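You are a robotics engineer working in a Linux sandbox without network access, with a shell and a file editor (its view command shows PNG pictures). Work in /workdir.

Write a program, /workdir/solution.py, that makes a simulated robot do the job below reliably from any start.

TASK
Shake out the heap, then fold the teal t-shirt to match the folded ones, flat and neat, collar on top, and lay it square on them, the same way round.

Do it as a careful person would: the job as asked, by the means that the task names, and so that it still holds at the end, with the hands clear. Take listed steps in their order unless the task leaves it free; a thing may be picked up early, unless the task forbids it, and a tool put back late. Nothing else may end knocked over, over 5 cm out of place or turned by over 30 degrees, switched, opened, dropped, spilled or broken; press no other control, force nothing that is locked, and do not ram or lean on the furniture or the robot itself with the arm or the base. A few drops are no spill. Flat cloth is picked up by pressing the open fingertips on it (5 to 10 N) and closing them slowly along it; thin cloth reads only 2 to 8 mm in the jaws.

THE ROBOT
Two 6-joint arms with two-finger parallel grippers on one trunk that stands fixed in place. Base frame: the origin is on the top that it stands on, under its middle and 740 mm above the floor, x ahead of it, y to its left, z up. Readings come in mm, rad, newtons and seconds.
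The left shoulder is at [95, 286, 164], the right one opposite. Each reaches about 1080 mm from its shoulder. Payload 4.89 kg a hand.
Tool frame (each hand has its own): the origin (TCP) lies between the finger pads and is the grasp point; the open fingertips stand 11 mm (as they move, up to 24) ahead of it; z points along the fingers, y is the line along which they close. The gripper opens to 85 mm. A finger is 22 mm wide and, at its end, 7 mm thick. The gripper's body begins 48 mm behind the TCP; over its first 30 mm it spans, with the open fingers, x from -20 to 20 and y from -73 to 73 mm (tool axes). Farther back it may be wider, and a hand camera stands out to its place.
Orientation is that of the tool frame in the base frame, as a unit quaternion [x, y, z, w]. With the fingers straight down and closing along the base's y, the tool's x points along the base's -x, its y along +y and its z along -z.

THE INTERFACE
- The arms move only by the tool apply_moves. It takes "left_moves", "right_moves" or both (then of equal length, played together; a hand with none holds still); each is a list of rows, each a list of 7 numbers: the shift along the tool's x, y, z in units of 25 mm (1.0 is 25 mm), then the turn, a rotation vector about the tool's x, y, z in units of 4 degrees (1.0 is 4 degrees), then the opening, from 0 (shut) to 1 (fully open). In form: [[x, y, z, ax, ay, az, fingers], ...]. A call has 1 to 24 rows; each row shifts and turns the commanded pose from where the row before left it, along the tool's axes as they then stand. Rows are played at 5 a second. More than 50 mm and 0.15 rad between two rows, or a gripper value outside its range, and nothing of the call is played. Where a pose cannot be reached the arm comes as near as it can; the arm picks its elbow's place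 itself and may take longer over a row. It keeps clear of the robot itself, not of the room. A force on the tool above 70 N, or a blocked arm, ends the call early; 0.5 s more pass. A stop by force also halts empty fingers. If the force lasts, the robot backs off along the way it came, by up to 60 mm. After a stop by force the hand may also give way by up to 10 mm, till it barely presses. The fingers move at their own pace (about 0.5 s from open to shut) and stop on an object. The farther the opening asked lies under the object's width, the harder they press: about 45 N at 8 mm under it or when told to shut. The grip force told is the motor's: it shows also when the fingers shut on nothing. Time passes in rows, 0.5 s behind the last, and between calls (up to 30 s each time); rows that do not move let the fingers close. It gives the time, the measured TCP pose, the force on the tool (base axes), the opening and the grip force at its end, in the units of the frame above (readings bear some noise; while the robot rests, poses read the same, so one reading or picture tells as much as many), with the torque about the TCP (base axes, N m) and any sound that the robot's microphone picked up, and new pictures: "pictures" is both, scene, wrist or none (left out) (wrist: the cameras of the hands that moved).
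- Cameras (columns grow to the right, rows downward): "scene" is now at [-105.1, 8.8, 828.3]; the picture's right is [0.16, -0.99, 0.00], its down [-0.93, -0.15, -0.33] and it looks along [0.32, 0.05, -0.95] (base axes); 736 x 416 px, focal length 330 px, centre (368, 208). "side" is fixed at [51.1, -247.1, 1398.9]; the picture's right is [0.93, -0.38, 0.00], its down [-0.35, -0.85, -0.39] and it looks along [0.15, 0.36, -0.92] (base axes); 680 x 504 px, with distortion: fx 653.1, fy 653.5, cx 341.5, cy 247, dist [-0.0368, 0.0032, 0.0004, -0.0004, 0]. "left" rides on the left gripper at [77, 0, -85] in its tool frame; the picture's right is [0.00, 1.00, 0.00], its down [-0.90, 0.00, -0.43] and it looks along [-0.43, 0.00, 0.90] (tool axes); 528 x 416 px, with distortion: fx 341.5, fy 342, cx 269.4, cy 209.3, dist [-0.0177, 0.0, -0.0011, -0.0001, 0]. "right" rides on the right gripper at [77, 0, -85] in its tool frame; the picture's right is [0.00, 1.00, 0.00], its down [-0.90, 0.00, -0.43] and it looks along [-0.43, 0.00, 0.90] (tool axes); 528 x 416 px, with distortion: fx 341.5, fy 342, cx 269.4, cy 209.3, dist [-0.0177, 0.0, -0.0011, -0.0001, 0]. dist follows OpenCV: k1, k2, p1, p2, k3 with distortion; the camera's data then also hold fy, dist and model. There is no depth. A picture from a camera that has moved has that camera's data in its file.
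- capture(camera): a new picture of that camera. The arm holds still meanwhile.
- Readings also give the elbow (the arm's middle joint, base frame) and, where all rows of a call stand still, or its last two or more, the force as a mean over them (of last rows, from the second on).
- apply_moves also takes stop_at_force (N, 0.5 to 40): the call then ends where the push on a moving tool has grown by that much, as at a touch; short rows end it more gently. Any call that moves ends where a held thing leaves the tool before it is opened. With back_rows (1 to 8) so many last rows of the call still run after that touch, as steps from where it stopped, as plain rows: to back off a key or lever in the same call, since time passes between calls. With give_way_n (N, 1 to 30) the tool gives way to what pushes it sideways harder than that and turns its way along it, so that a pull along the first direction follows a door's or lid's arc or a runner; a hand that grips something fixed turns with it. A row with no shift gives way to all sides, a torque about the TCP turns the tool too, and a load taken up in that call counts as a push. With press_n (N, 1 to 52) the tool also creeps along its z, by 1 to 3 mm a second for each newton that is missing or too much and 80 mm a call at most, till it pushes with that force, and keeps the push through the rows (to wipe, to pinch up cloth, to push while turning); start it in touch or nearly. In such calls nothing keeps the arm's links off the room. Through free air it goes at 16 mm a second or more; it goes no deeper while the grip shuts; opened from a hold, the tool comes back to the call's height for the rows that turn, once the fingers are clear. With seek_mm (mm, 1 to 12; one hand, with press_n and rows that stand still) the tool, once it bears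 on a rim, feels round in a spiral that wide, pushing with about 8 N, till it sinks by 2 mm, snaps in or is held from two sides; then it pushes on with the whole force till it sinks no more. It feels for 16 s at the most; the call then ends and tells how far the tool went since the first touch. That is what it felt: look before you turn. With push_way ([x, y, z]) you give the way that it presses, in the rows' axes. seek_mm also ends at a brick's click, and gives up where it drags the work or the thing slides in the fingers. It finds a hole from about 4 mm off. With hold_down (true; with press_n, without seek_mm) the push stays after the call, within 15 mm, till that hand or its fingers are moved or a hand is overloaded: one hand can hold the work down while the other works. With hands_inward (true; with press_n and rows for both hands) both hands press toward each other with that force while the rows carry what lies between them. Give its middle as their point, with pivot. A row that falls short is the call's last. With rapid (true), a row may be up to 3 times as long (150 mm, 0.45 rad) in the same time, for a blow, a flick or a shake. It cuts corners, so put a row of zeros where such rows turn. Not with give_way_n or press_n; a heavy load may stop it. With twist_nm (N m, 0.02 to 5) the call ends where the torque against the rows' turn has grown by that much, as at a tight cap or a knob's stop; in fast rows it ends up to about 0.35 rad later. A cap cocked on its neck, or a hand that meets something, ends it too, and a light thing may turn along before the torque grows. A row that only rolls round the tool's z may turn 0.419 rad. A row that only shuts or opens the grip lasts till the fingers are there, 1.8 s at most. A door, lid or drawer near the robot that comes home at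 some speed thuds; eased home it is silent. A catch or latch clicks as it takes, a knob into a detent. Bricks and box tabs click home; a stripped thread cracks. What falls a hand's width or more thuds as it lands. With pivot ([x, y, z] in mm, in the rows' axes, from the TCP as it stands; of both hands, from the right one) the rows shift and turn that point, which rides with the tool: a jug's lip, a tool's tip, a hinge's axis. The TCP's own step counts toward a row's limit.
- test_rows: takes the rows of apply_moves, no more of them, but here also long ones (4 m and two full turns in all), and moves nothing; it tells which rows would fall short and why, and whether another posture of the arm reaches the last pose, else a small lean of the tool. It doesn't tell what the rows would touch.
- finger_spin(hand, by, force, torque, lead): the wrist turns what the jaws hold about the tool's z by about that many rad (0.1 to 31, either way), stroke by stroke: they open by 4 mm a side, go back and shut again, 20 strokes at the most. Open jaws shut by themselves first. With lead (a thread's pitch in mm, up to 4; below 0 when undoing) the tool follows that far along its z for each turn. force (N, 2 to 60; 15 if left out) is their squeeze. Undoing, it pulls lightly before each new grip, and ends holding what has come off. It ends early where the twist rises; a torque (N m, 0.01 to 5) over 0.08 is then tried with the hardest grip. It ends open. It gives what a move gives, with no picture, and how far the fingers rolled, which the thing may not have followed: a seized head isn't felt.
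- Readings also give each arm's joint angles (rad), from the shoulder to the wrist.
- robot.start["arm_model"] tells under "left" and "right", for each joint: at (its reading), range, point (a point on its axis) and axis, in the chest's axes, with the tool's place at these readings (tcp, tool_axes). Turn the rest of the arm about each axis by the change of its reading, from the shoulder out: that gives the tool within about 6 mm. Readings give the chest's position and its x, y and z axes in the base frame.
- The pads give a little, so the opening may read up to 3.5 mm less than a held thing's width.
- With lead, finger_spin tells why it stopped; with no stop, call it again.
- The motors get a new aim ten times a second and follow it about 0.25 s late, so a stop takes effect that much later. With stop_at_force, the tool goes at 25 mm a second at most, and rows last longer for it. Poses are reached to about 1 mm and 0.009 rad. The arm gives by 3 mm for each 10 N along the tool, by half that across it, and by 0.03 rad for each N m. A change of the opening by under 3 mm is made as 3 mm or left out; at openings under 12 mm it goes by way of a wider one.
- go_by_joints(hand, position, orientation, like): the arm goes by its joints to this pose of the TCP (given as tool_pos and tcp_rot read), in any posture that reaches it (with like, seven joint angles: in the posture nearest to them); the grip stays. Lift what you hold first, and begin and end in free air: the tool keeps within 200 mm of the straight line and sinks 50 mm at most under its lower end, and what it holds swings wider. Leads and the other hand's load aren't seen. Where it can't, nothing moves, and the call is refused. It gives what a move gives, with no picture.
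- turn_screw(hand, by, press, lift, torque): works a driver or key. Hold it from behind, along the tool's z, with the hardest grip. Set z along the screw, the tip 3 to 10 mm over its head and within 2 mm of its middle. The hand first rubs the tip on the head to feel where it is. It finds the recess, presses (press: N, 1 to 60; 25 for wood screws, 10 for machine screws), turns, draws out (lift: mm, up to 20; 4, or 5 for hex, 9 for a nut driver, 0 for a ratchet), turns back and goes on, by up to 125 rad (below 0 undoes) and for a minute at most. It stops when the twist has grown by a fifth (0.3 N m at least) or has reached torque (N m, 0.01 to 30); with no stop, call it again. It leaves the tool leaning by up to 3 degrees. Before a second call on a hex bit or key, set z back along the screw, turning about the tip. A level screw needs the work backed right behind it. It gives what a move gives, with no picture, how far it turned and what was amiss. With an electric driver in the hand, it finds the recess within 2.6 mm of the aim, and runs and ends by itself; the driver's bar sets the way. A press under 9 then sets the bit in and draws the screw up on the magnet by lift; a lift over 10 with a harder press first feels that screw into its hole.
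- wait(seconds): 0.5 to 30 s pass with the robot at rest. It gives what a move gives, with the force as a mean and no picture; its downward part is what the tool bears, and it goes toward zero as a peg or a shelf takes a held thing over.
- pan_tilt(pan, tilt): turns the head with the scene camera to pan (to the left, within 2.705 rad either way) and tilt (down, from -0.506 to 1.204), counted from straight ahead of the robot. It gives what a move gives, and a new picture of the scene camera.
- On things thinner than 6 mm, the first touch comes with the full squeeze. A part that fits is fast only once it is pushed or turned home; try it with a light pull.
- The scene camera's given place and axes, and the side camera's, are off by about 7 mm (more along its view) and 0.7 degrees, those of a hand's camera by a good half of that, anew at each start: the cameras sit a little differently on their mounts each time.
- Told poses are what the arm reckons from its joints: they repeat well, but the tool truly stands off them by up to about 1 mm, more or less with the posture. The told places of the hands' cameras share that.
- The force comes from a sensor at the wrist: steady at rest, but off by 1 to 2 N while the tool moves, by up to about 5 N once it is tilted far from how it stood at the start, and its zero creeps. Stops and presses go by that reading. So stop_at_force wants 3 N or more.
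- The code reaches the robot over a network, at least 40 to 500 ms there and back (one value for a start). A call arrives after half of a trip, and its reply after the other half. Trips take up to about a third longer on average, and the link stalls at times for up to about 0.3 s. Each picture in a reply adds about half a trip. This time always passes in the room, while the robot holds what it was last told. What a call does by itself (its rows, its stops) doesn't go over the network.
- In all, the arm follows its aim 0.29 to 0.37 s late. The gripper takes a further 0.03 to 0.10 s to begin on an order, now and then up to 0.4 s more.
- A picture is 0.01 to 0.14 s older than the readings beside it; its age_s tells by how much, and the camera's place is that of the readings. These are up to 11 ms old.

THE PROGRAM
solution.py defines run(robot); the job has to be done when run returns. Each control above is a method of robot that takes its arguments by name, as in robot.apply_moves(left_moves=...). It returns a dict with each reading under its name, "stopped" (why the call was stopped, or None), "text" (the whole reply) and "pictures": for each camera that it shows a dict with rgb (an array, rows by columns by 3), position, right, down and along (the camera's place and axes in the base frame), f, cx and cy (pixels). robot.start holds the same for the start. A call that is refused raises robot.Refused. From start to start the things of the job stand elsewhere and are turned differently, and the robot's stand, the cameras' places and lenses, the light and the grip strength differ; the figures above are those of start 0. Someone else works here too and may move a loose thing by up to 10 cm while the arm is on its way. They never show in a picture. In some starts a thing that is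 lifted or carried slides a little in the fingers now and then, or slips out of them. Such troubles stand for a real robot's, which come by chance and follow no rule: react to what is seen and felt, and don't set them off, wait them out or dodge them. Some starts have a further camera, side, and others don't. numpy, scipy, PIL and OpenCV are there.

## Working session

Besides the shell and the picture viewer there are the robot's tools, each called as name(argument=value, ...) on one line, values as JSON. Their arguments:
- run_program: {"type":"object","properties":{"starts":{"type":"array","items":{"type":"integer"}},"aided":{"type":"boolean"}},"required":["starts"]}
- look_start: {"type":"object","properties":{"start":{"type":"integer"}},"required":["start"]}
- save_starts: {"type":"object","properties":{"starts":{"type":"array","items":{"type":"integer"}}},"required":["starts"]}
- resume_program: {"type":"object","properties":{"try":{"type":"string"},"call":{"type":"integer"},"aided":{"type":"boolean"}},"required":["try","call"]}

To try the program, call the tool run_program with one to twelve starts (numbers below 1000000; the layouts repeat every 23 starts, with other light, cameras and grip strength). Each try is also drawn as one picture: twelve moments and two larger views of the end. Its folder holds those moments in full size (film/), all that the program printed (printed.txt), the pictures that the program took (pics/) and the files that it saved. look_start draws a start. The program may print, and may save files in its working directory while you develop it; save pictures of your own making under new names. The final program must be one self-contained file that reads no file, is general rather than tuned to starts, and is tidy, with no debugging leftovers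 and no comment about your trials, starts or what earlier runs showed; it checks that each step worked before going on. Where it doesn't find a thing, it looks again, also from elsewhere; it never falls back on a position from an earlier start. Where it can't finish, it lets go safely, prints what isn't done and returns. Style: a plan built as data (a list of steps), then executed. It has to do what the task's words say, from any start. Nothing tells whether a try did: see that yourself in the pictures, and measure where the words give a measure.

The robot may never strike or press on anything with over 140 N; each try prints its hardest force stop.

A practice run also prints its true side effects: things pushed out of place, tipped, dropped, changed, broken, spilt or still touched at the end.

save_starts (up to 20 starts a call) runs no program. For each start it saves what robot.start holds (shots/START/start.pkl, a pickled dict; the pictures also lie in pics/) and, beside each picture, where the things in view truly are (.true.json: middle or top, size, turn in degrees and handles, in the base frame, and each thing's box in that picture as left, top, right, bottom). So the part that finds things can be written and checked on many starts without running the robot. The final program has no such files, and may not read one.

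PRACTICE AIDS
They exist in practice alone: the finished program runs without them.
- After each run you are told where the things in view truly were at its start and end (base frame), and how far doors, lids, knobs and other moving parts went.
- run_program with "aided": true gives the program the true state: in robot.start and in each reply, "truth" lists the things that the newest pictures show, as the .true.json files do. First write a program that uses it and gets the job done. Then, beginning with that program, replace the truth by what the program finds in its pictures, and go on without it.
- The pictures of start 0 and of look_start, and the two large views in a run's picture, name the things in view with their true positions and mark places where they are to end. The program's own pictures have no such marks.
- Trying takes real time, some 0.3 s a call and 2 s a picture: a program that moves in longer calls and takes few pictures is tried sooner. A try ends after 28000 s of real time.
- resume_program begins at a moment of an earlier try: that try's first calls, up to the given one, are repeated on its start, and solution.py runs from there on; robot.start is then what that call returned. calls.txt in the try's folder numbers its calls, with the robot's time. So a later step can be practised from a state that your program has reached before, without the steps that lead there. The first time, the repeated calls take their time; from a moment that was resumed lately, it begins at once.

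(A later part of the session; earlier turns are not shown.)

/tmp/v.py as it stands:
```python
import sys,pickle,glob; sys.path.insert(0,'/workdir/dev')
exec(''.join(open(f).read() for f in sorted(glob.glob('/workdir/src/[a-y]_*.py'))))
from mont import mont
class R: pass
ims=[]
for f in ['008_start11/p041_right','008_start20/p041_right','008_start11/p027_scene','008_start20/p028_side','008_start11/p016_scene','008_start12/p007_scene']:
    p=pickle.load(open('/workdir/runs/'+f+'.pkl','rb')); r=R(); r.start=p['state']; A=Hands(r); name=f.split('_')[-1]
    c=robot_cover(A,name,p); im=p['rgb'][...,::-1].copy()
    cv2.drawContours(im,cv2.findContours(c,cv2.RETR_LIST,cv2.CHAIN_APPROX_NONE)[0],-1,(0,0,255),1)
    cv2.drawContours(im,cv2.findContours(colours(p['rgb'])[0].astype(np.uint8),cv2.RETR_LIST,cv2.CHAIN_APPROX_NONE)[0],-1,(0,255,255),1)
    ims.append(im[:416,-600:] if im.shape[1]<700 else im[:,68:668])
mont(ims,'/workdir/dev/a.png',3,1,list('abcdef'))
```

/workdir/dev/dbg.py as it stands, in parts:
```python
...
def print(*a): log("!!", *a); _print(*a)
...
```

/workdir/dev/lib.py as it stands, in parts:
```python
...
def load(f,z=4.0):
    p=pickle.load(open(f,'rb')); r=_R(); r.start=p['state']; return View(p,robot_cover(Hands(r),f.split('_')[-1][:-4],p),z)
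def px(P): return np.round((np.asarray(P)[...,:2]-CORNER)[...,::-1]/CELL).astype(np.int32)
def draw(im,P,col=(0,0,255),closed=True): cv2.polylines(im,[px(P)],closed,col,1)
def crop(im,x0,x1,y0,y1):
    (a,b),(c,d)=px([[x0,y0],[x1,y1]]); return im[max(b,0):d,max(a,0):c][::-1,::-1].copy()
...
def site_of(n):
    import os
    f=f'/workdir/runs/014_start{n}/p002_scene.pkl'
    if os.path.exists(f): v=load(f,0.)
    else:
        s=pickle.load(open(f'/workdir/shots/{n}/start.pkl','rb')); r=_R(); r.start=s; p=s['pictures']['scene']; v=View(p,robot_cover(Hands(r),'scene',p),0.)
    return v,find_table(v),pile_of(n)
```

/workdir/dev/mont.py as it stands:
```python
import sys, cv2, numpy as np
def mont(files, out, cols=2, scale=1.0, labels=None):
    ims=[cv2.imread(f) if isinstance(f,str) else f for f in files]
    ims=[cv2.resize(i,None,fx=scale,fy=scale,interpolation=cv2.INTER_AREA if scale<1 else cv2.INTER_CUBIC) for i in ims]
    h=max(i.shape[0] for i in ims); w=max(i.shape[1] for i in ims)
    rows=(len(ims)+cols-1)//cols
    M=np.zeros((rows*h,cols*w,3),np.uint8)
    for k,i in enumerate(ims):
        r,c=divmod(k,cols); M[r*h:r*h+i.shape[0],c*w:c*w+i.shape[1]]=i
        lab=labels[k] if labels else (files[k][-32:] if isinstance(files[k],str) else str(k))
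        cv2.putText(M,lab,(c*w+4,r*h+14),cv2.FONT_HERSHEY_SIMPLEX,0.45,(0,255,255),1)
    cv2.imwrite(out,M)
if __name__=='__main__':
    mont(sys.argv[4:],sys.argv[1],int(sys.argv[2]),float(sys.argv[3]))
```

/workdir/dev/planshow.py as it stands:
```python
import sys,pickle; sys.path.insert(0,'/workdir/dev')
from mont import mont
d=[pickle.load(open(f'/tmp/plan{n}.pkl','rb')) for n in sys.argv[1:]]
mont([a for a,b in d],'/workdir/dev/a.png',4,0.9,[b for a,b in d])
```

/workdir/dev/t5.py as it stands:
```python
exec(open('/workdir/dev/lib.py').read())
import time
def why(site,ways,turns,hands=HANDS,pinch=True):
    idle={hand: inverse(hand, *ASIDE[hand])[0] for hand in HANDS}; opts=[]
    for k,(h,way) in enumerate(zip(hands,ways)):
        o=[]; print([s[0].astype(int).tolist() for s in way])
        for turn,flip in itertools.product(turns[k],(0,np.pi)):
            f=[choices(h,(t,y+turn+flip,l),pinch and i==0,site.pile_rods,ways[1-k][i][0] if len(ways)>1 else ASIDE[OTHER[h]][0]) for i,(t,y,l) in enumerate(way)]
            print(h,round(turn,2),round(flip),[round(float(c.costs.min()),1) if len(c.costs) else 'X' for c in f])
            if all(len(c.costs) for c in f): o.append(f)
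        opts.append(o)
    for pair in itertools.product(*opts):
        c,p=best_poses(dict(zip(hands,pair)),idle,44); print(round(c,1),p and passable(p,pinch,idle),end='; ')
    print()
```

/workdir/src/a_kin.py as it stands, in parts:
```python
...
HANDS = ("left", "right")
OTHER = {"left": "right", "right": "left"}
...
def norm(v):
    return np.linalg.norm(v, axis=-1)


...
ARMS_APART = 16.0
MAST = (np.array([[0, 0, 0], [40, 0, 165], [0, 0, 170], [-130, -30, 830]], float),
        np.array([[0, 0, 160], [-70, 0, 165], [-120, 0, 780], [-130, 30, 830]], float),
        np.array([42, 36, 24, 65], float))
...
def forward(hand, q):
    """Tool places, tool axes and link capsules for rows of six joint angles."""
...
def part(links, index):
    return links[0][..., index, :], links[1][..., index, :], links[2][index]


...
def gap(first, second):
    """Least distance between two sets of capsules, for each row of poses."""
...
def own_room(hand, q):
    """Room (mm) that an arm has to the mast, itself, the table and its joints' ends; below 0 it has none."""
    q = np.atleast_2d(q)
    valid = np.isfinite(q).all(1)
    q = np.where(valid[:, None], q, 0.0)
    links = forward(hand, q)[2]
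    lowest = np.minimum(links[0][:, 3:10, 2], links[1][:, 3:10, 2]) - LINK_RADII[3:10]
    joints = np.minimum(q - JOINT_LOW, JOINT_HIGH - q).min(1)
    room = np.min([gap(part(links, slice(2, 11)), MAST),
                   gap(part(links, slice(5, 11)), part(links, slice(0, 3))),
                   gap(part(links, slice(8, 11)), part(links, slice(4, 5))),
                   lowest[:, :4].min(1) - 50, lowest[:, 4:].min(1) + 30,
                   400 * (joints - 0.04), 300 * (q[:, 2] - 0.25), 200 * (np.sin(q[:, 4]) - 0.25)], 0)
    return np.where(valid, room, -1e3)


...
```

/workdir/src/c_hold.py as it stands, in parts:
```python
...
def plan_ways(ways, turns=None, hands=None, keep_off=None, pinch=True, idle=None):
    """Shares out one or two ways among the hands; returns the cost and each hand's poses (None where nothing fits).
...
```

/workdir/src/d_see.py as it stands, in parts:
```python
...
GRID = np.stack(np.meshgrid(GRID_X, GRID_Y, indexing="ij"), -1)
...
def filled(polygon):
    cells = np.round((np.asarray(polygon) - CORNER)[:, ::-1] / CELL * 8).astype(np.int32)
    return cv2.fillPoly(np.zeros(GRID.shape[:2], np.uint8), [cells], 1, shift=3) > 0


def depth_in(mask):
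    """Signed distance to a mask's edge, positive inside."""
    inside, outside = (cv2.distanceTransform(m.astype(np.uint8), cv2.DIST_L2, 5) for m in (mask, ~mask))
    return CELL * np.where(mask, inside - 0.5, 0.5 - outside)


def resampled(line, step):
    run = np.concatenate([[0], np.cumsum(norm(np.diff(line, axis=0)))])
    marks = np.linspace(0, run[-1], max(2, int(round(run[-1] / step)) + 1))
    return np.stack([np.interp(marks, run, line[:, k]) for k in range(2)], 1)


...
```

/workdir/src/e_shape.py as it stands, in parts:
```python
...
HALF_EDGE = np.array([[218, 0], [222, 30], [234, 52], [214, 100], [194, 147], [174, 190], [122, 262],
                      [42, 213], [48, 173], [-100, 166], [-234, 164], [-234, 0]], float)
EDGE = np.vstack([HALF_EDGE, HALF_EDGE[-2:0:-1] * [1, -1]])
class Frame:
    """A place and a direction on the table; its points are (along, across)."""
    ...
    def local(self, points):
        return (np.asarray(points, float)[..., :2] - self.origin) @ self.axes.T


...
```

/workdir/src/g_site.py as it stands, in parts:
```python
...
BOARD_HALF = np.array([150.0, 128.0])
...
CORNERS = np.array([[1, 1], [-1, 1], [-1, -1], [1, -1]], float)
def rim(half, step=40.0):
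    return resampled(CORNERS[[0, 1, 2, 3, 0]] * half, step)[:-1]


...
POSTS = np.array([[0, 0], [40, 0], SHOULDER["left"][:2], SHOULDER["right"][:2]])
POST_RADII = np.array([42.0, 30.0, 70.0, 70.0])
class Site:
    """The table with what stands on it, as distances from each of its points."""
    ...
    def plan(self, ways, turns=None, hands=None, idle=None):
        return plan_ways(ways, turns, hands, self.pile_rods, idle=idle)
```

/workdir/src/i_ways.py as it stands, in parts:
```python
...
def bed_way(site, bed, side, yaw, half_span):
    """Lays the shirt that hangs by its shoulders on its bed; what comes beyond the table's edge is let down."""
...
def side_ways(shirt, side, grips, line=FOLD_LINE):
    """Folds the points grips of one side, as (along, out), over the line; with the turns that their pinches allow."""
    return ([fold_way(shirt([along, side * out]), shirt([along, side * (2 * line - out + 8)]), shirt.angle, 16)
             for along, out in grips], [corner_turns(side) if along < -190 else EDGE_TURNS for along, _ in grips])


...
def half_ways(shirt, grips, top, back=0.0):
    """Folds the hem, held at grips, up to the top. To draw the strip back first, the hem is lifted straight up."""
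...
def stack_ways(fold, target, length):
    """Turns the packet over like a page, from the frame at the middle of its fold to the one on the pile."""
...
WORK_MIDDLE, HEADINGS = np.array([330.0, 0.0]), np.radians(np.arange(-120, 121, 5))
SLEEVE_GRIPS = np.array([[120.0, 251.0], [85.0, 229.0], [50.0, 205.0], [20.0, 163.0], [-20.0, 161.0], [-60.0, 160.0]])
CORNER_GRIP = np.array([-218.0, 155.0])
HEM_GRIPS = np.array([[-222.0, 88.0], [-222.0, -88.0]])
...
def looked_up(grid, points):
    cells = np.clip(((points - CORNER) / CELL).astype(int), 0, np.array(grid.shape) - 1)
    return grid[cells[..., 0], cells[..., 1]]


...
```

```bash
cd /workdir; cat dev/e9.py; head -c 1500 runs/013_start*/log.txt | head -30; ls runs/013_start*/ | head -12; python3 - <<'E'
exec(open('/workdir/dev/lib.py').read())
for q in ([0.4,-0.83,2.68,1.92,1.41,-0.42],[0.38,-0.85,2.64,1.8,1.53,-0.42]):
    L=forward('right',np.array(q))[2]
    print([(i,j,int(gap(part(L,slice(i,i+1)),part(L,slice(j,j+1)))[0])) for i in range(4,11) for j in range(0,3) if gap(part(L,slice(i,i+1)),part(L,slice(j,j+1)))[0]<50])
E
```

```text
import os, re
START = int(re.findall(r"start(\d+)", os.getcwd())[0])
def rooms(q):
    L = {h: forward(h, np.nan_to_num(q[h]))[2] for h in HANDS}
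    between = gap(L["left"], L["right"])
    own = np.minimum(own_room("left", q["left"]), own_room("right", q["right"]))
    return between, own
def run(robot):
    A = Eyes(robot); rng = np.random.default_rng(START); out = []; t0 = _time.time()
    while _time.time() - t0 < 330:
        n = 3000; P = {}; R = {}; q = {}; P0 = {}; q0 = {}; kind = len(out) % 2
        for h in HANDS:
            P[h] = rng.uniform([20, -450, 150], [600, 450, 420], (n, 3))
            le = heading(rng.uniform(-4, 4, n)).T * rng.uniform(0, 1.0, (n, 1))
            R[h] = spin(np.stack([le[:, 1], -le[:, 0], 0 * le[:, 0]], 1)) @ spin(UP * rng.uniform(-3.2, 3.2, (n, 1))) @ np.diag([-1., 1, -1])
            P0[h] = P[h] + 110 * unit(rng.normal(size=(n, 3))); P0[h][:, 2] = np.maximum(P0[h][:, 2], 150)
            q[h] = inverse(h, P[h], R[h]); q0[h] = inverse(h, P0[h], R[h])
        b, o = rooms(q); b0, o0 = rooms(q0)
        ok = (b0 > 55) & (o0 > 40) & ((b > -10) & (b < 45) & (o > 40) if kind else (o > -15) & (o < 30) & (b > 70))
        for k in np.flatnonzero(ok)[:1]:
            try: A.travel({h: (P0[h][k], R[h][k]) for h in HANDS}, floor=150, opening={h: [0, 0.5][rng.integers(2)] for h in HANDS})
            except Trouble as e:
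                if "stopped" in str(e): out.append(dict(kind="travel", text=A.now["text"], stopped=A.now["stopped"], q={h: A.joints(h) for h in HANDS}))
                if "stopped" in str(e) or rng.random() < 0.2:
                    for h in HANDS:
                        try: A.call("go_by_joints", hand=h, position=REST[h][0].tolist(), orientation=[0, 1, 0, 0])
                        except robot.Refused: pass
                continue
            err0 = {h: norm(A.place(h) - P0[h][k]) for h in HANDS}; text0 = A.now["text"]; s0 = {h: A.joints(h) for h in HANDS}
            rows = {h: [list(A.axes(h).T @ (P[h][k] - A.place(h)) / 25 / 10) + [0, 0, 0, A.opening[h]]] * 10 for h in HANDS}
            t = robot.test_rows(**{h + "_moves": rows[h] for h in HANDS})
            A.send(rows)
            out.append(dict(kind=kind, s0=s0, goal={h: q[h][k] for h in HANDS}, q={h: A.joints(h) for h in HANDS}, err={h: norm(A.place(h) - P[h][k]) for h in HANDS}, err0=err0,
                            test=t["text"], keys=list(t), text=A.now["text"], text0=text0, stopped=A.now["stopped"], w={h: A.width(h) for h in HANDS}, b=b[k], o=o[k]))
            _pickle.dump(out, open("probe.pk", "wb"))
            A.send({h: [list(A.axes(h).T @ (P0[h][k] - A.place(h)) / 25 / 4) + [0, 0, 0, A.opening[h]]] * 4 for h in HANDS})
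    print(len(out))
==> runs/013_start11/log.txt <==
#1 t=2.0 real=2 cpu=0.6 apply_moves  travel | l [165, 286, 300] F[0.1, 0.5, 0.0] w0.0 | r [459, -195, 262] F[-0.4, 0.4, -0.6] w0.0
#2 t=4.8 real=5 cpu=0.6 apply_moves   | l [89, 335, 255] F[-0.6, 0.1, 0.2] w0.0 | r [520, -140, 333] F[-0.1, -0.4, -0.7] w0.0
#3 t=6.4 real=6 cpu=0.6 apply_moves   | l [166, 286, 301] F[-0.2, 1.3, -0.4] w0.0 | r [459, -195, 263] F[0.5, 0.0, -0.9] w0.0
#4 t=10.2 real=9 cpu=0.8 apply_moves  travel | l [388, -168, 306] F[1.0, 0.7, 1.7] w0.0 | r [390, -364, 150] F[-0.8, 0.4, 0.5] w42.9
#5 t=13.1 real=12 cpu=0.8 apply_moves   | l [395, -227, 214] F[0.4, 0.9, 1.8] w0.0 | r [477, -336, 176] F[-0.7, 0.5, 0.4] w42.9
#6 t=14.7 real=13 cpu=0.8 apply_moves   | l [389, -168, 307] F[0.4, 0.8, 1.6] w0.0 | r [391, -364, 150] F[-1.0, 0.2, 0.1] w42.9
#7 t=18.0 real=15 cpu=1.0 apply_moves  travel | l [103, 161, 150] F[1.7, -1.0, 0.2] w0.0 | r [199, -11, 165] F[-2.0, -0.1, 2.4] w42.9
#8 t=20.9 real=18 cpu=1.0 apply_moves   | l [21, 88, 157] F[0.6, 0.2, -0.1] w0.0 | r [215, 84, 220] F[-1.4, 0.2, 1.6] w42.9
#9 t=22.5 real=19 cpu=1.0 apply_moves   | l [102, 161, 149] F[0.3, -0.1, 0.2] w0.0 | r [200, -10, 166] F[-1.7, 0.3, 2.3] w42.9
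#10 t=25.5 real=20 cpu=1.2 apply_moves  travel | l [434, 62, 471] F[-0.7, 0.1, -1.5] w41.9 | r [135, -77, 282] F[-0.6, 0.3, -0.1] w42.9
#11 t=28.3 real=22 cpu=1.2 apply_moves   | l [365, 93, 390] F[0.6, -0.4, -1.2] w41.9 | r [186, -31, 196] F[0.0, 0.1, 1.3] w42.9
#12 t=29.9 real=23 cpu=1.2 apply_moves   | l [435, 61, 469] F[-0.3, 0.7, -1.0] 
==> runs/013_start12/log.txt <==
#1 t=3.2 real=3 cpu=0.6 apply_moves  travel | l [543, -34, 376] F[0.5, -1.5, -0.3] w0.0 | r [525, -426, 344] F[-2.0, 0.0, 0.3] w0.0
#2 t=6.3 real=6 cpu=0.6 apply_moves   | l [540, 1, 271] F[0.8, -1.7, 0.4] w0.0 | r [484, -351, 412] F[-1.0, -0.7, 0.7] w0.0
#3 t=8.0 real=7 cpu=0.6 apply_moves   | l [544, -34, 376] F[0.0, -1.4, -0.1] w0.0 | r [524, -426, 344] F[-1.1, -0.1, 1.1] w0.0
#4 t=11.9 real=10 cpu=0.8 apply_moves  travel | l [207, 299, 477] F[-0.7, 0.9, 0.7] w43.3 | r [300, 80, 364] F[0.0, -0.2, 1.0] w0.0
#5 t=15.0 real=12 cpu=0.8 apply_moves   | l [200, 300, 368] F[-0.9, 0.8, 1.1] w43.3 | r [242, 153, 307] F[0.4, -0.2, 0.8] w0.0
#6 t=16.7 real=13 cpu=0.8 apply_moves   | l [209, 300, 478] F[-1.0, 0.6, 0.7] w43.3 | r [301, 79, 364] F[0.1, 0.0, -0.2] w0.0
#7 t=21.1 real=16 cpu=1.0 apply_moves  travel | l [268, 354, 330] F[0.3, -0.4, -0.4] w0.0 | r [398, -53, 196] F[0.0, 0.0, 1.4] w42.5
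#8 t=24.1 real=19 cpu=1.0 apply_moves   | l [242, 372, 226] F[0.6, -0.3, -0.8] w0.0 | r [310, -112, 217] F[0.5, 0.4, 0.4] w42.5
#9 t=25.8 real=20 cpu=1.0 apply_moves   | l [268, 353, 330] F[0.7, -0.1, -0.9] w0.0 | r [399, -52, 197] F[-0.2, -0.4, 0.6] w42.5
#10 t=29.2 real=22 cpu=1.2 apply_moves  travel | l [441, 87, 308] F[0.7, 0.5, -1.0] w43.3 | r [269, -222, 196] F[2.8, -0.1, -1.3] w42.5
#11 t=33.2 real=24 cpu=1.2 apply_moves   | l [397, 53, 402] F[1.6, 0.6, -0.8] w43.3 | r [362, -189, 242] F[1.6, -0.5, -1.6] w42.5
#12 t=34.8 real=25 cpu=1.2 apply_moves   | l [441, 87, 306] F[1.6, 0.3, -0.7
==> runs/013_start14/log.txt <==
#1 t=2.8 real=3 cpu=0.6 apply_moves  travel | l [120, 76, 316] F[-0.8, -0.5, 1.4] w43.2 | r [427, -367, 202] F[1.0, -0.9, -1.0] w42.9
#2 t=5.6 real=4 cpu=0.6 apply_moves   | l [198, 94, 391] F[-1.1, -0.6, 1.1] w43.2 | r [370, -373, 296] F[0.4, -0.5, -1.6] w42.9
#3 t=7.2 real=6 cpu=0.6 apply_moves   | l [120, 75, 316] F[-0.9, -0.3, 1.4] w43.2 | r [427, -367, 202] F[-0.5, -0.7, -0.7] w42.9
runs/013_start11/:
calls.txt
film
film.png
log.txt
pics
printed.txt
probe.pk
solution.py

runs/013_start12/:
calls.txt
[(4, 0, 47), (4, 2, 34), (5, 0, 47), (9, 1, 20), (9, 2, 30)]
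[(4, 2, 34), (9, 1, 16), (9, 2, 30)]
```

```bash
cd /workdir; python3 - <<'E'
import pickle,glob
exec(open('/workdir/dev/lib.py').read())
D=[d for f in glob.glob('runs/013_*/probe.pk') for d in pickle.load(open(f,'rb')) if d['kind']!='travel']
print(len(D)); k=0
for d in D:
    if 'short' in d['test'] and 'No row' not in d['test'] and k<3: print(d['test'][:600]); k+=1
for d in D:
    if d['kind']==0:
        for h in HANDS:
            L=forward(h,d['q'][h])[2]; P=[(int(gap(part(L,slice(i,i+1)),part(L,slice(j,j+1)))[0]),i,j) for i in range(5,11) for j in range(0,3)]
            if min(P)[0]<25: print(min(P),'err %.0f'%d['err'][h],end=' | ')
E
```

```text
342
left hand would fall short: row 8, 9, 10 (row 8: the arm would meet the robot's body; short by 10.0 mm and 0.0 rad; no clear posture reaches the last pose from here; it does with the tool turned by [0.506, -0.105, -0.105] rad about the base axes)
left hand would fall short: row 10 (row 10: the arm would meet the other arm; short by 5.0 mm and 0.0 rad; no clear posture reaches the last pose from here; it does with the tool turned by [-0.244, 0.105, 0.017] rad about the base axes)
right hand would fall short: row 10 (row 10: the arm would meet the robot's body; short by 5.0 mm and 0.0 rad; no clear posture reaches the last pose from here; it does with the tool turned by [-0.14, 0.192, 0.105] rad about the base axes)
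(12, 10, 1) err 1 | (-3, 10, 0) err 32 | (-12, 10, 0) err 0 | (0, 10, 1) err 6 | (16, 5, 0) err 3 | (2, 10, 0) err 0 | (-1, 8, 1) err 0 | (-1, 8, 1) err 4 | (6, 10, 0) err 79 | (7, 10, 1) err 17 | (23, 5, 0) err 5 | (5, 8, 1) err 2 | (17, 8, 1) err 25 | (9, 9, 1) err 5 | (0, 10, 0) err 13 | (23, 9, 1) err 1 | (0, 10, 1) err 43 | (12, 10, 1) err 87 | (11, 10, 1) err 48 | (-1, 8, 1) err 14 | (24, 10, 2) err 1 | (22, 8, 1) err 48 | (11, 10, 0) err 73 | (-3, 10, 0) err 21 | (19, 5, 0) err 1 | (6, 10, 0) err 53 | (11, 10, 0) err 42 | (14, 8, 1) err 1 | (-1, 10, 0) err 56 | (-5, 10, 2) err 41 | (9, 8, 1) err 6 | (8, 10, 1) err 31 | (13, 8, 1) err 5 | (8, 10, 2) err 1 | (17, 8, 1) err 1 | (15, 10, 2) err 9 | (12, 8, 1) err 1 | (7, 10, 2) err 1 | (6, 10, 2) err 17 | (6, 10, 2) err 47 | (23, 5, 0) err 1 | (16, 10, 1) err 84 | (0, 10, 0) err 21 | (20, 8, 1) err 9 | (2, 10, 1) err 1 | (17, 5, 0) err 59 | (1, 10, 0) err 9 | (7, 10, 0) err 23 | (9, 10, 1) err 2 | (-7, 10, 0) err 20 | (19, 10, 0) err 1 | (6, 10, 1) err 29 | (-2, 10, 0) err 1 | (-14, 10, 0) err 1 | (2, 10, 2) err 46 | (9, 10, 1) err 75 | (4, 10, 1) err 16 | (-8, 10, 0) err 6 | 
```

```bash
cd /workdir; python3 - <<'E'
import pickle,glob
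exec(open('/workdir/dev/lib.py').read())
D=[d for f in glob.glob('runs/013_*/probe.pk') for d in pickle.load(open(f,'rb')) if d['kind']!='travel']
R=collections.defaultdict(list)
for d in D:
    for h in HANDS:
        if d['err'][h]>6 and h+' hand would fall' in d['test']:
            L=forward(h,d['q'][h])[2]; O=forward(OTHER[h],d['q'][OTHER[h]])[2]
            g=dict(self=gap(part(L,slice(5,11)),part(L,slice(0,3)))[0],mast=gap(part(L,slice(2,11)),MAST)[0],fore=gap(part(L,slice(8,11)),part(L,slice(4,5)))[0],other=gap(L,O)[0]-ARMS_APART)
            k=min(g,key=g.get); R[k].append(int(g[k]))
for k in R: print(k,sorted(R[k]))
E
```

```text
self [-7, -5, -3, -3, -1, -1, 0, 0, 0, 1, 2, 4, 6, 6, 6, 6, 6, 7, 7, 7, 8, 9, 9, 11, 11, 11, 12, 15, 16, 17, 17, 22, 59, 165]
other [-32, -28, -26, -23, -18, -8, -4, 4, 6, 10, 13, 19, 20, 88]
fore [57, 138, 145]
mast [10, 12, 13, 20, 21, 37, 62, 120]
```

```bash
cd /workdir; mkdir -p dev/old1; cp src/* dev/old1/; python3 - <<'E'
import re
s=open('src/a_kin.py').read()
s=s.replace("""    room = np.min([gap(part(links, slice(2, 11)), MAST),
                   gap(part(links, slice(5, 11)), part(links, slice(0, 3))),""","""    room = np.min([gap(part(links, slice(2, 11)), MAST) - 6,
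                   gap(part(links, slice(5, 11)), part(links, slice(0, 3))) - 14,""")
open('src/a_kin.py','w').write(s)
E
cat > dev/t9.py <<'E'
exec(open('/workdir/dev/lib.py').read())
import time
STRIP=rim(np.array([234.,112.]),30)
BODYE=np.vstack([resampled(HALF_EDGE[8:11],30),resampled(HALF_EDGE[8:11]*[1,-1],30)])
SLEEVE=np.vstack([resampled(HALF_EDGE[4:9],30),resampled(HALF_EDGE[4:9]*[1,-1],30)])
SH=np.array([[194,140.],[194,-140]]); HC=np.array([[-225,145.],[-225,-145]])
def frames(site,angles):
    origins=GRID[::3,::3][site.free[::3,::3]>100]; origins=origins[norm(origins-WORK_MIDDLE)<400][:,None]
    outside=-depth_in(filled(EDGE)); found=[]
    for a in angles:
        T=Frame((0,0),a); L=lambda g,P: looked_up(g,origins+T(P))
        lacks=[(25-L(site.table,np.vstack([SH,BODYE])))/15,(-10-L(site.table,[[234,52],[234,-52]]))/15,(0-L(site.table,SLEEVE))/50,
               (4-L(site.board,STRIP))/10,(5-L(site.board,BODYE))/25,(5-L(site.board,SLEEVE))/120,(20-L(site.board,np.vstack([SH,HC])))/15,
               (15+POST_RADII-looked_up(outside,T.local(POSTS-origins)))/15]
        c=sum(np.maximum(0,l.max(1))**2 for l in lacks)+(norm(origins[:,0]-WORK_MIDDLE)/300)**2
        k=np.argmin(c); found.append((c[k],Frame(origins[k,0],a)))
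    return found
for n in map(int,sys.argv[1:]):
    v,table,G=site_of(n); site=Site(table,G); F=frames(site,np.radians(np.arange(-90,91,5)))
    print(n,' '.join('%d:%.1f'%(round(np.degrees(f.angle)),c) for c,f in F if c<25))
    c,bed=min(F,key=lambda e:e[0]); im=v.rgb[...,::-1].copy(); draw(im,bed(EDGE),(0,255,255)); draw(im,G(CORNERS*BOARD_HALF),(0,0,255))
    for P,r in zip(POSTS,POST_RADII): cv2.circle(im,tuple(px(P).tolist()),int(r/2),(255,0,0),1)
    E=[site.plan(*half_ways(bed,HEM_GRIPS,234,0))[0],site.plan([bed_way(site,bed,s,bed.angle+np.pi/2,150) for s in (1,-1)],hands=HANDS)[0]]
    for s in (1,-1): E+=[[round(site.plan(*side_ways(bed,s,g))[0],1) for g in ([SLEEVE_GRIPS[0],CORNER_GRIP],[SLEEVE_GRIPS[0]],[CORNER_GRIP])]]
    E+=[site.plan(*stack_ways(bed,Frame(site.pile([119,0]),site.pile.angle),238))[0]]
    print('   ',E,flush=True)
    pickle.dump((crop(im,-200,700,-500,500),'%d %.0f %s c%.1f'%(n,np.degrees(bed.angle),bed.origin.astype(int),c)),open(f'/tmp/plan{n}.pkl','wb'))
E
export OMP_NUM_THREADS=1; python3 dev/t9.py 0 2 3 7 8 9 > /tmp/o1 & python3 dev/t9.py 10 15 17 19 1 5; wait; cat /tmp/o1; python3 dev/planshow.py 0 2 3 7 8 9 10 15 17 19 5 1
```

```text
10 0:21.7 5:19.6 10:19.9 15:19.1 20:18.3 25:17.4 30:16.6 35:16.9 40:14.5 45:12.8 50:15.4 55:22.1
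    [100.0, 100.0, [np.float64(2.9), 0.0, np.float64(2.9)], [100.0, 0.0, 100.0], 4.808998398316278]
15 -75:18.7 -70:13.8 -65:10.5 -60:8.9 -55:8.2 -50:7.9 -45:8.2 -40:10.1 -35:15.5 -10:23.5 -5:18.3 0:14.9 5:11.5 10:9.9 15:9.9 20:10.8 25:11.3 30:12.9 35:11.9 40:9.1 45:7.3 50:7.5 55:10.5 60:14.9 65:21.1
    [np.float64(4.607317505539831), 100.0, [np.float64(3.0), 0.0, np.float64(2.8)], [100.0, 0.0, np.float64(4.7)], 3.867064618287348]
17 -75:20.2 -70:16.4 -65:14.2 -60:12.6 -55:11.4 -50:11.6 -45:16.6 -40:24.9 0:23.9 5:22.2 10:19.6 15:16.2 20:14.4 25:14.4 30:13.7 35:13.3 40:10.6 45:9.2 50:11.2 55:15.9 60:23.1
    [100.0, 100.0, [np.float64(3.3), 0.2, np.float64(3.0)], [100.0, 0.0, 100.0], 4.178343968955661]
19 -85:14.7 -80:9.8 -75:6.3 -70:4.9 -65:4.3 -60:4.3 -55:4.3 -50:4.6 -45:6.2 -40:11.3 -35:16.1 -30:20.1 -5:23.2 0:19.9 5:19.2 10:17.4 15:14.5 20:13.3 25:13.0 30:14.1 35:14.4 40:11.7 45:9.6 50:9.6 55:12.7 60:17.9 65:22.7 85:24.1 90:14.7
    [np.float64(3.391980423487496), 100.0, [np.float64(2.1), 0.6, np.float64(1.4)], [np.float64(2.8), 0.2, np.float64(1.5)], 3.240768777943835]
1 -90:0.6 -85:2.1 -80:2.3 -75:3.0 -70:5.2 -65:7.8 -60:7.3 -55:5.0 -50:2.5 -45:1.1 -40:0.6 -35:0.6 -30:0.8 -25:0.8 -20:1.1 -15:1.2 -10:1.8 -5:2.0 0:2.5 5:2.6 10:2.8 15:2.7 20:2.3 25:1.8 30:1.7 35:2.1 40:2.1 45:2.1 50:2.2 55:2.2 60:2.2 65:2.4 70:2.8 75:3.3 80:3.5 85:3.7 90:1.7
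    [np.float64(2.310147133756698), 100.0, [np.float64(5.5), 1.6, np.float64(3.0)], [100.0, 3.0, np.float64(3.2)], 2.874449893909423]
5 -90:0.3 -85:1.2 -80:2.2 -75:2.8 -70:3.5 -65:3.5 -60:2.8 -55:1.3 -50:0.5 -45:0.5 -40:0.5 -35:0.4 -30:0.4 -25:0.3 -20:0.3 -15:0.2 -10:0.2 -5:0.1 0:0.1 5:0.9 10:1.0 15:0.7 20:0.9 25:1.4 30:2.1 35:2.2 40:2.2 45:2.2 50:2.2 55:2.2 60:2.2 65:2.2 70:2.3 75:2.4 80:1.6 85:1.2 90:0.5
    [np.float64(3.260244415775103), 0.0, [np.float64(3.3), 0.0, np.float64(3.3)], [np.float64(2.8), 0.0, np.float64(1.7)], 2.9747885566780057]
0 -90:6.3 -85:3.3 -80:2.0 -75:1.9 -70:1.9 -65:1.9 -60:1.9 -55:1.9 -50:1.8 -45:1.8 -40:1.9 -35:2.0 -30:1.7 -25:1.5 -20:3.3 -15:3.5 -10:3.5 -5:3.9 0:4.6 5:6.0 10:8.2 15:10.6 20:8.8 25:6.8 30:6.5 35:6.7 40:7.8 45:7.6 50:5.7 55:6.7 60:7.3 65:7.4 70:7.0 75:5.5 80:3.6 85:2.4 90:1.6
    [np.float64(5.668388806367824), 1.052571716583291, [np.float64(7.0), 0.8, np.float64(3.1)], [100.0, 0.0, 100.0], 4.450571685029442]
2 -90:19.1 -85:15.6 -80:11.4 -75:7.6 -70:4.4 -65:2.1 -60:1.9 -55:1.9 -50:1.9 -45:2.0 -40:2.5 -35:2.9 -30:3.4 -25:6.2 -20:11.8 -15:14.3 -10:18.5 -5:20.3 0:20.6 5:20.3 10:18.8 15:16.1 20:15.3 25:14.5 30:15.1 35:16.0 40:13.6 45:10.9 50:9.3 55:11.2 60:14.4 65:18.5 70:22.8 85:23.9 90:20.9
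    [np.float64(3.897577008398305), 100.0, [np.float64(2.0), 0.0, np.float64(1.7)], [np.float64(2.8), 0.0, np.float64(2.3)], 5.536082378979939]
3 -90:19.0 -85:16.0 -80:13.7 -75:9.9 -70:6.7 -65:4.0 -60:2.2 -55:1.9 -50:2.0 -45:2.3 -40:3.2 -35:3.8 -30:6.5 -25:12.7 -20:19.8 -15:22.7 -10:22.1 -5:21.9 0:18.6 5:17.5 10:16.0 15:13.8 20:12.6 25:12.5 30:13.3 35:12.9 40:10.3 45:8.0 50:6.5 55:8.6 60:12.0 65:16.6 70:20.7 75:22.7 80:24.9 85:24.5 90:22.6
    [np.float64(3.8633209877812074), 100.0, [np.float64(2.0), 0.0, np.float64(1.6)], [np.float64(2.4), 0.0, np.float64(2.0)], 5.006080794977786]
7 -85:21.7 -80:12.1 -75:6.7 -70:5.0 -65:3.9 -60:4.9 -55:5.7 -50:8.0 -45:12.2 -40:19.4 -35:19.7 -30:21.4 -25:24.4 -5:21.6 0:18.1 5:17.5 10:15.6 15:12.9 20:12.4 25:12.8 30:13.8 35:14.0 40:11.5 45:10.0 50:10.9 55:15.6 60:22.2 90:22.4
    [np.float64(3.4580832532077004), 100.0, [np.float64(2.0), 0.5, np.float64(1.3)], [np.float64(2.4), 0.2, np.float64(1.7)], 4.137724212695122]
8 -90:5.1 -85:2.6 -80:1.9 -75:1.9 -70:1.9 -65:1.9 -60:1.9 -55:1.9 -50:1.8 -45:1.8 -40:1.9 -35:2.1 -30:1.8 -25:3.0 -20:4.6 -15:4.2 -10:5.1 -5:8.4 0:13.2 5:16.3 10:16.8 15:16.4 20:15.9 25:15.5 30:15.1 35:12.5 40:9.7 45:6.7 50:4.7 55:5.1 60:5.5 65:6.4 70:6.8 75:6.8 80:6.2 85:4.9 90:3.7
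    [np.float64(4.571410288049708), 100.0, [np.float64(1.6), 0.0, np.float64(1.2)], [np.float64(3.0), 0.3, np.float64(2.4)], 3.817404537724506]
9 -90:11.6 -85:9.8 -80:4.4 -75:2.7 -70:2.1 -65:1.9 -60:1.9 -55:1.9 -50:1.8 -45:1.9 -40:2.0 -35:2.3 -30:3.1 -25:8.4 -20:18.3 -15:21.7 -10:21.2 -5:19.0 0:15.8 5:12.8 10:11.0 15:11.2 20:12.2 25:12.4 30:13.6 35:13.7 40:10.8 45:8.3 50:6.8 55:6.4 60:7.9 65:9.6 70:12.2 75:14.6 80:16.2 85:16.4 90:11.2
    [np.float64(4.396380486103629), 1.7197441223211527, [np.float64(1.9), 0.4, np.float64(1.2)], [np.float64(3.0), 0.1, np.float64(2.3)], 2.6999999999999997]
```

View /workdir/dev/a.png

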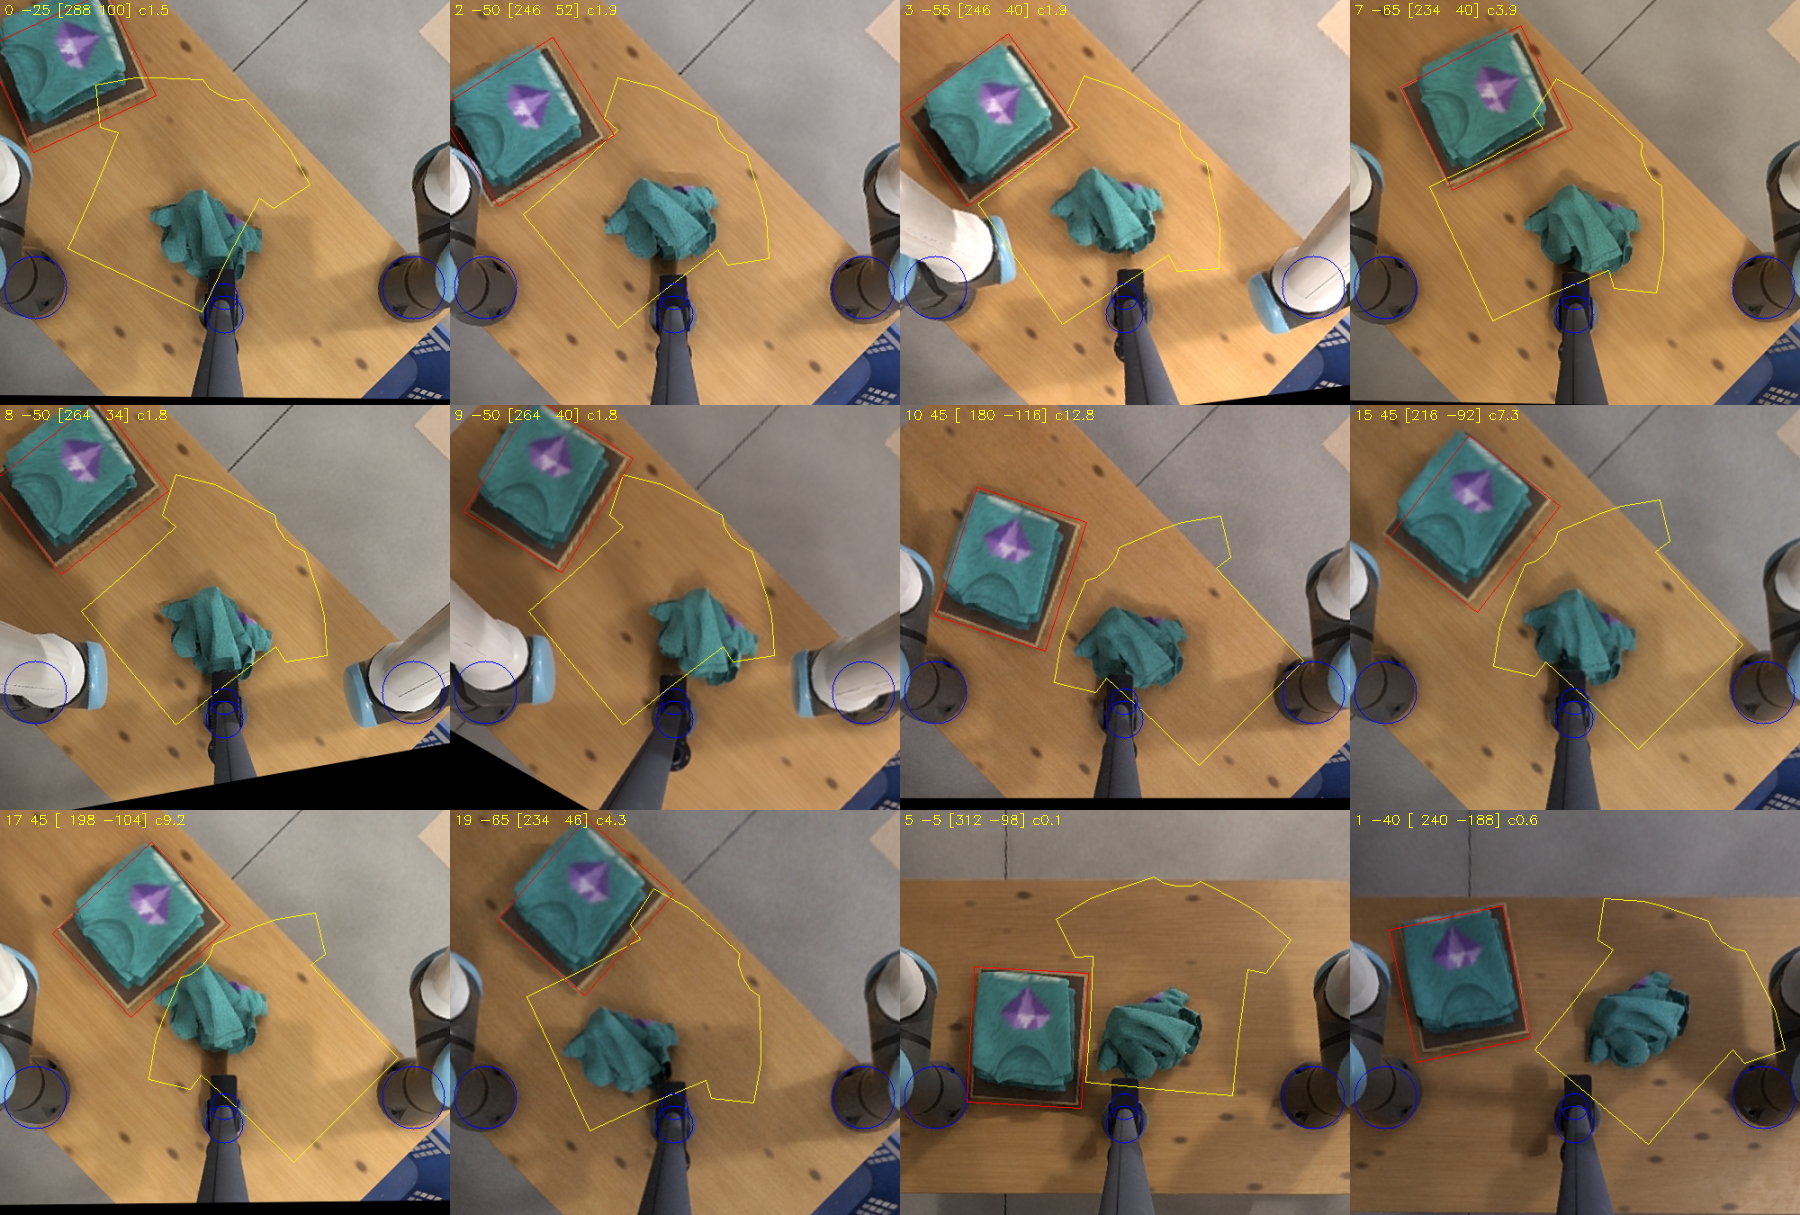

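```bash
cd /workdir; cat > /tmp/q.py <<'E'
exec(open('/workdir/dev/t5.py').read())
for n,bed in ((7,Frame((234,40),np.radians(-65))),(3,Frame((246,40),np.radians(-55))),(1,Frame((240,-188),np.radians(-40)))):
    v,table,G=site_of(n); site=Site(table,G)
    why(site,[bed_way(site,bed,s,bed.angle+np.pi/2,150) for s in (1,-1)],[(0,),(0,)],pinch=False)
    print(plan_ways([bed_way(site,bed,s,bed.angle+np.pi/2,150) for s in (1,-1)],[(0,np.pi)]*2,HANDS,site.pile_rods,False)[0])
E
OMP_NUM_THREADS=1 python3 /tmp/q.py
```

```text
[[315, 221, 510], [271, 313, 448], [351, 142, 175], [448, -65, 14], [448, -65, 14], [459, -88, 79]]
left 0 0 [0.0, 0.0, 0.0, 0.0, 0.0, 0.0]
left 0 3 [0.0, 0.1, 0.0, 0.0, 0.0, 0.0]
[[43, 94, 510], [0, 186, 448], [79, 16, 175], [176, -192, 14], [176, -192, 14], [187, -215, 79]]
right 0 0 [0.1, 0.1, 'X', 0.4, 0.4, 0.6]
right 0 3 [0.1, 0.1, 'X', 0.4, 0.4, 0.2]

100.0
[[294, 232, 510], [235, 316, 448], [343, 161, 175], [475, -26, 14], [475, -26, 14], [490, -47, 79]]
left 0 0 [0.0, 0.0, 0.0, 0.0, 0.0, 0.0]
left 0 3 [0.0, 0.1, 0.0, 0.0, 0.0, 0.0]
[[48, 60, 510], [-9, 144, 448], [98, -10, 175], [230, -198, 14], [230, -198, 14], [244, -219, 79]]
right 0 0 [0.1, 0.1, 'X', 0.2, 0.2, 0.1]
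right 0 3 [0.1, 0.1, 'X', 0.2, 0.2, 0.0]

100.0
[[236, 10, 510], [158, 76, 448], [302, -45, 175], [479, -192, 14], [479, -192, 14], [498, -209, 79]]
left 0 0 [0.0, 0.0, 0.0, 0.0, 0.0, 0.2]
left 0 3 [0.0, 0.0, 0.0, 0.0, 0.0, 0.2]
[[43, -219, 510], [-34, -153, 448], [110, -274, 175], [286, -422, 14], [286, -422, 14], [305, -438, 79]]
right 0 0 [0.0, 0.0, 0.1, 0.0, 0.0, 0.0]
right 0 3 [0.1, 0.0, 0.2, 0.0, 0.0, 0.0]
0.8 False; 1.8 False; 0.8 False; 1.8 False; 
100.0
```

```bash
cd /workdir; ls; ls dev src; wc -l src/*; cat dev/mk.sh dev/v.py dev/dbg.py dev/tail.py
```

```text
__pycache__
dev
pics
runs
shots
solution.py
src
start0
dev:
a.png
b.png
base.py
caps.py
dbg.py
e1.py
e10.py
e2.py
e3.py
e4.py
e5.py
e6.py
e7.py
e8.py
e9.py
kin.py
lib.py
mk.sh
mock.py
mont.py
o0.png
o1.png
old1
oshow.py
planshow.py
replay.py
show.py
t1.py
t2.py
t3.py
t4.py
t5.py
t6.py
t7.py
t8.py
t9.py
tail.py
util.py
v.py
v2.py
wshow.py
x_base.py
x_fold.py

src:
a_kin.py
b_move.py
c_hold.py
d_see.py
e_shape.py
g_site.py
h_cloth.py
i_ways.py
j_job.py
  169 src/a_kin.py
  181 src/b_move.py
  147 src/c_hold.py
  202 src/d_see.py
   32 src/e_shape.py
   80 src/g_site.py
   46 src/h_cloth.py
  204 src/i_ways.py
  388 src/j_job.py
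 1449 total
#!/bin/bash
cd /workdir; cat src/[a-y]_*.py dev/dbg.py "$@" dev/tail.py > solution.py; python3 -m py_compile solution.py && date
TIME_LIMIT = 210.0

import time as _time, pickle as _pickle, os as _os, re as _re, sys as _sys
_T0 = _time.time(); _LOG = open("log.txt", "w"); _N = [0]
START = int(_re.findall(r"start(\d+)", _os.getcwd() + "start11")[0])
def log(*a):
    _print(*[np.round(x, 1).tolist() if isinstance(x, np.ndarray) else round(x, 2) if isinstance(x, float) else x for x in a], file=_LOG, flush=True)
_print = print
def print(*a): log("!!", *a); _print(*a)
_call = Arms.call
def _fr(f): return None if f is None else (*f.origin.tolist(), f.angle)
def _logged(self, control, **arguments):
    r = _call(self, control, **arguments); _N[0] += 1
    f = _sys._getframe(1); names = []
    while f and f.f_code.co_name != "run":
        if f.f_code.co_name not in ("send", "play", "<module>", "picture", "<dictcomp>", "<listcomp>", "<lambda>", "go", "view", "wrapped"): names.append(f.f_code.co_name)
        f = f.f_back
    s = f"#{_N[0]} t={r['clock']:.1f} real={_time.time()-_T0:.0f} cpu={_time.process_time():.0f} {arguments.get('camera','')} {'<'.join(names)}"
    if control != "capture":
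        for h in HANDS:
            if h + "_moves" in arguments or control == "wait":
                s += f" | {h[0]} {np.round(self.tip(h)).astype(int).tolist()} F{r[h+'_ft_force']} w{r[h+'_width']}"
    if r["stopped"]: s += " STOP " + r["stopped"][:90]
    log(s)
    for c, p in (r.get("pictures") or {}).items():
        site = getattr(self, "site", None)
        _pickle.dump(dict(p, names=names, frames={k: _fr(getattr(self, k, None)) for k in ("lane", "bed", "shirt")}, pile=site and _fr(site.pile),
                          state={k: v for k, v in r.items() if k not in ("pictures", "text")}), open(f"p{_N[0]:03d}_{c}.pkl", "wb"))
    t = truth(r)
    if t and r.get("pictures"): log("     truth", t["own_corners"], "neck", t["neck"], "open", t["lies_open"], "top", t["top_z"])
    return r
Arms.call = _logged
def truth(r, name="teal t-shirt"):
    T = r.get("truth") or []
    for t in (T if isinstance(T, list) else T["things"]):
        if t["name"] == name: return t

_run = run
def run(robot):
    try:
        _run(robot)
    except Exception:
        import traceback
        log(traceback.format_exc()); print("EXC", traceback.format_exc().strip().splitlines()[-1])
```

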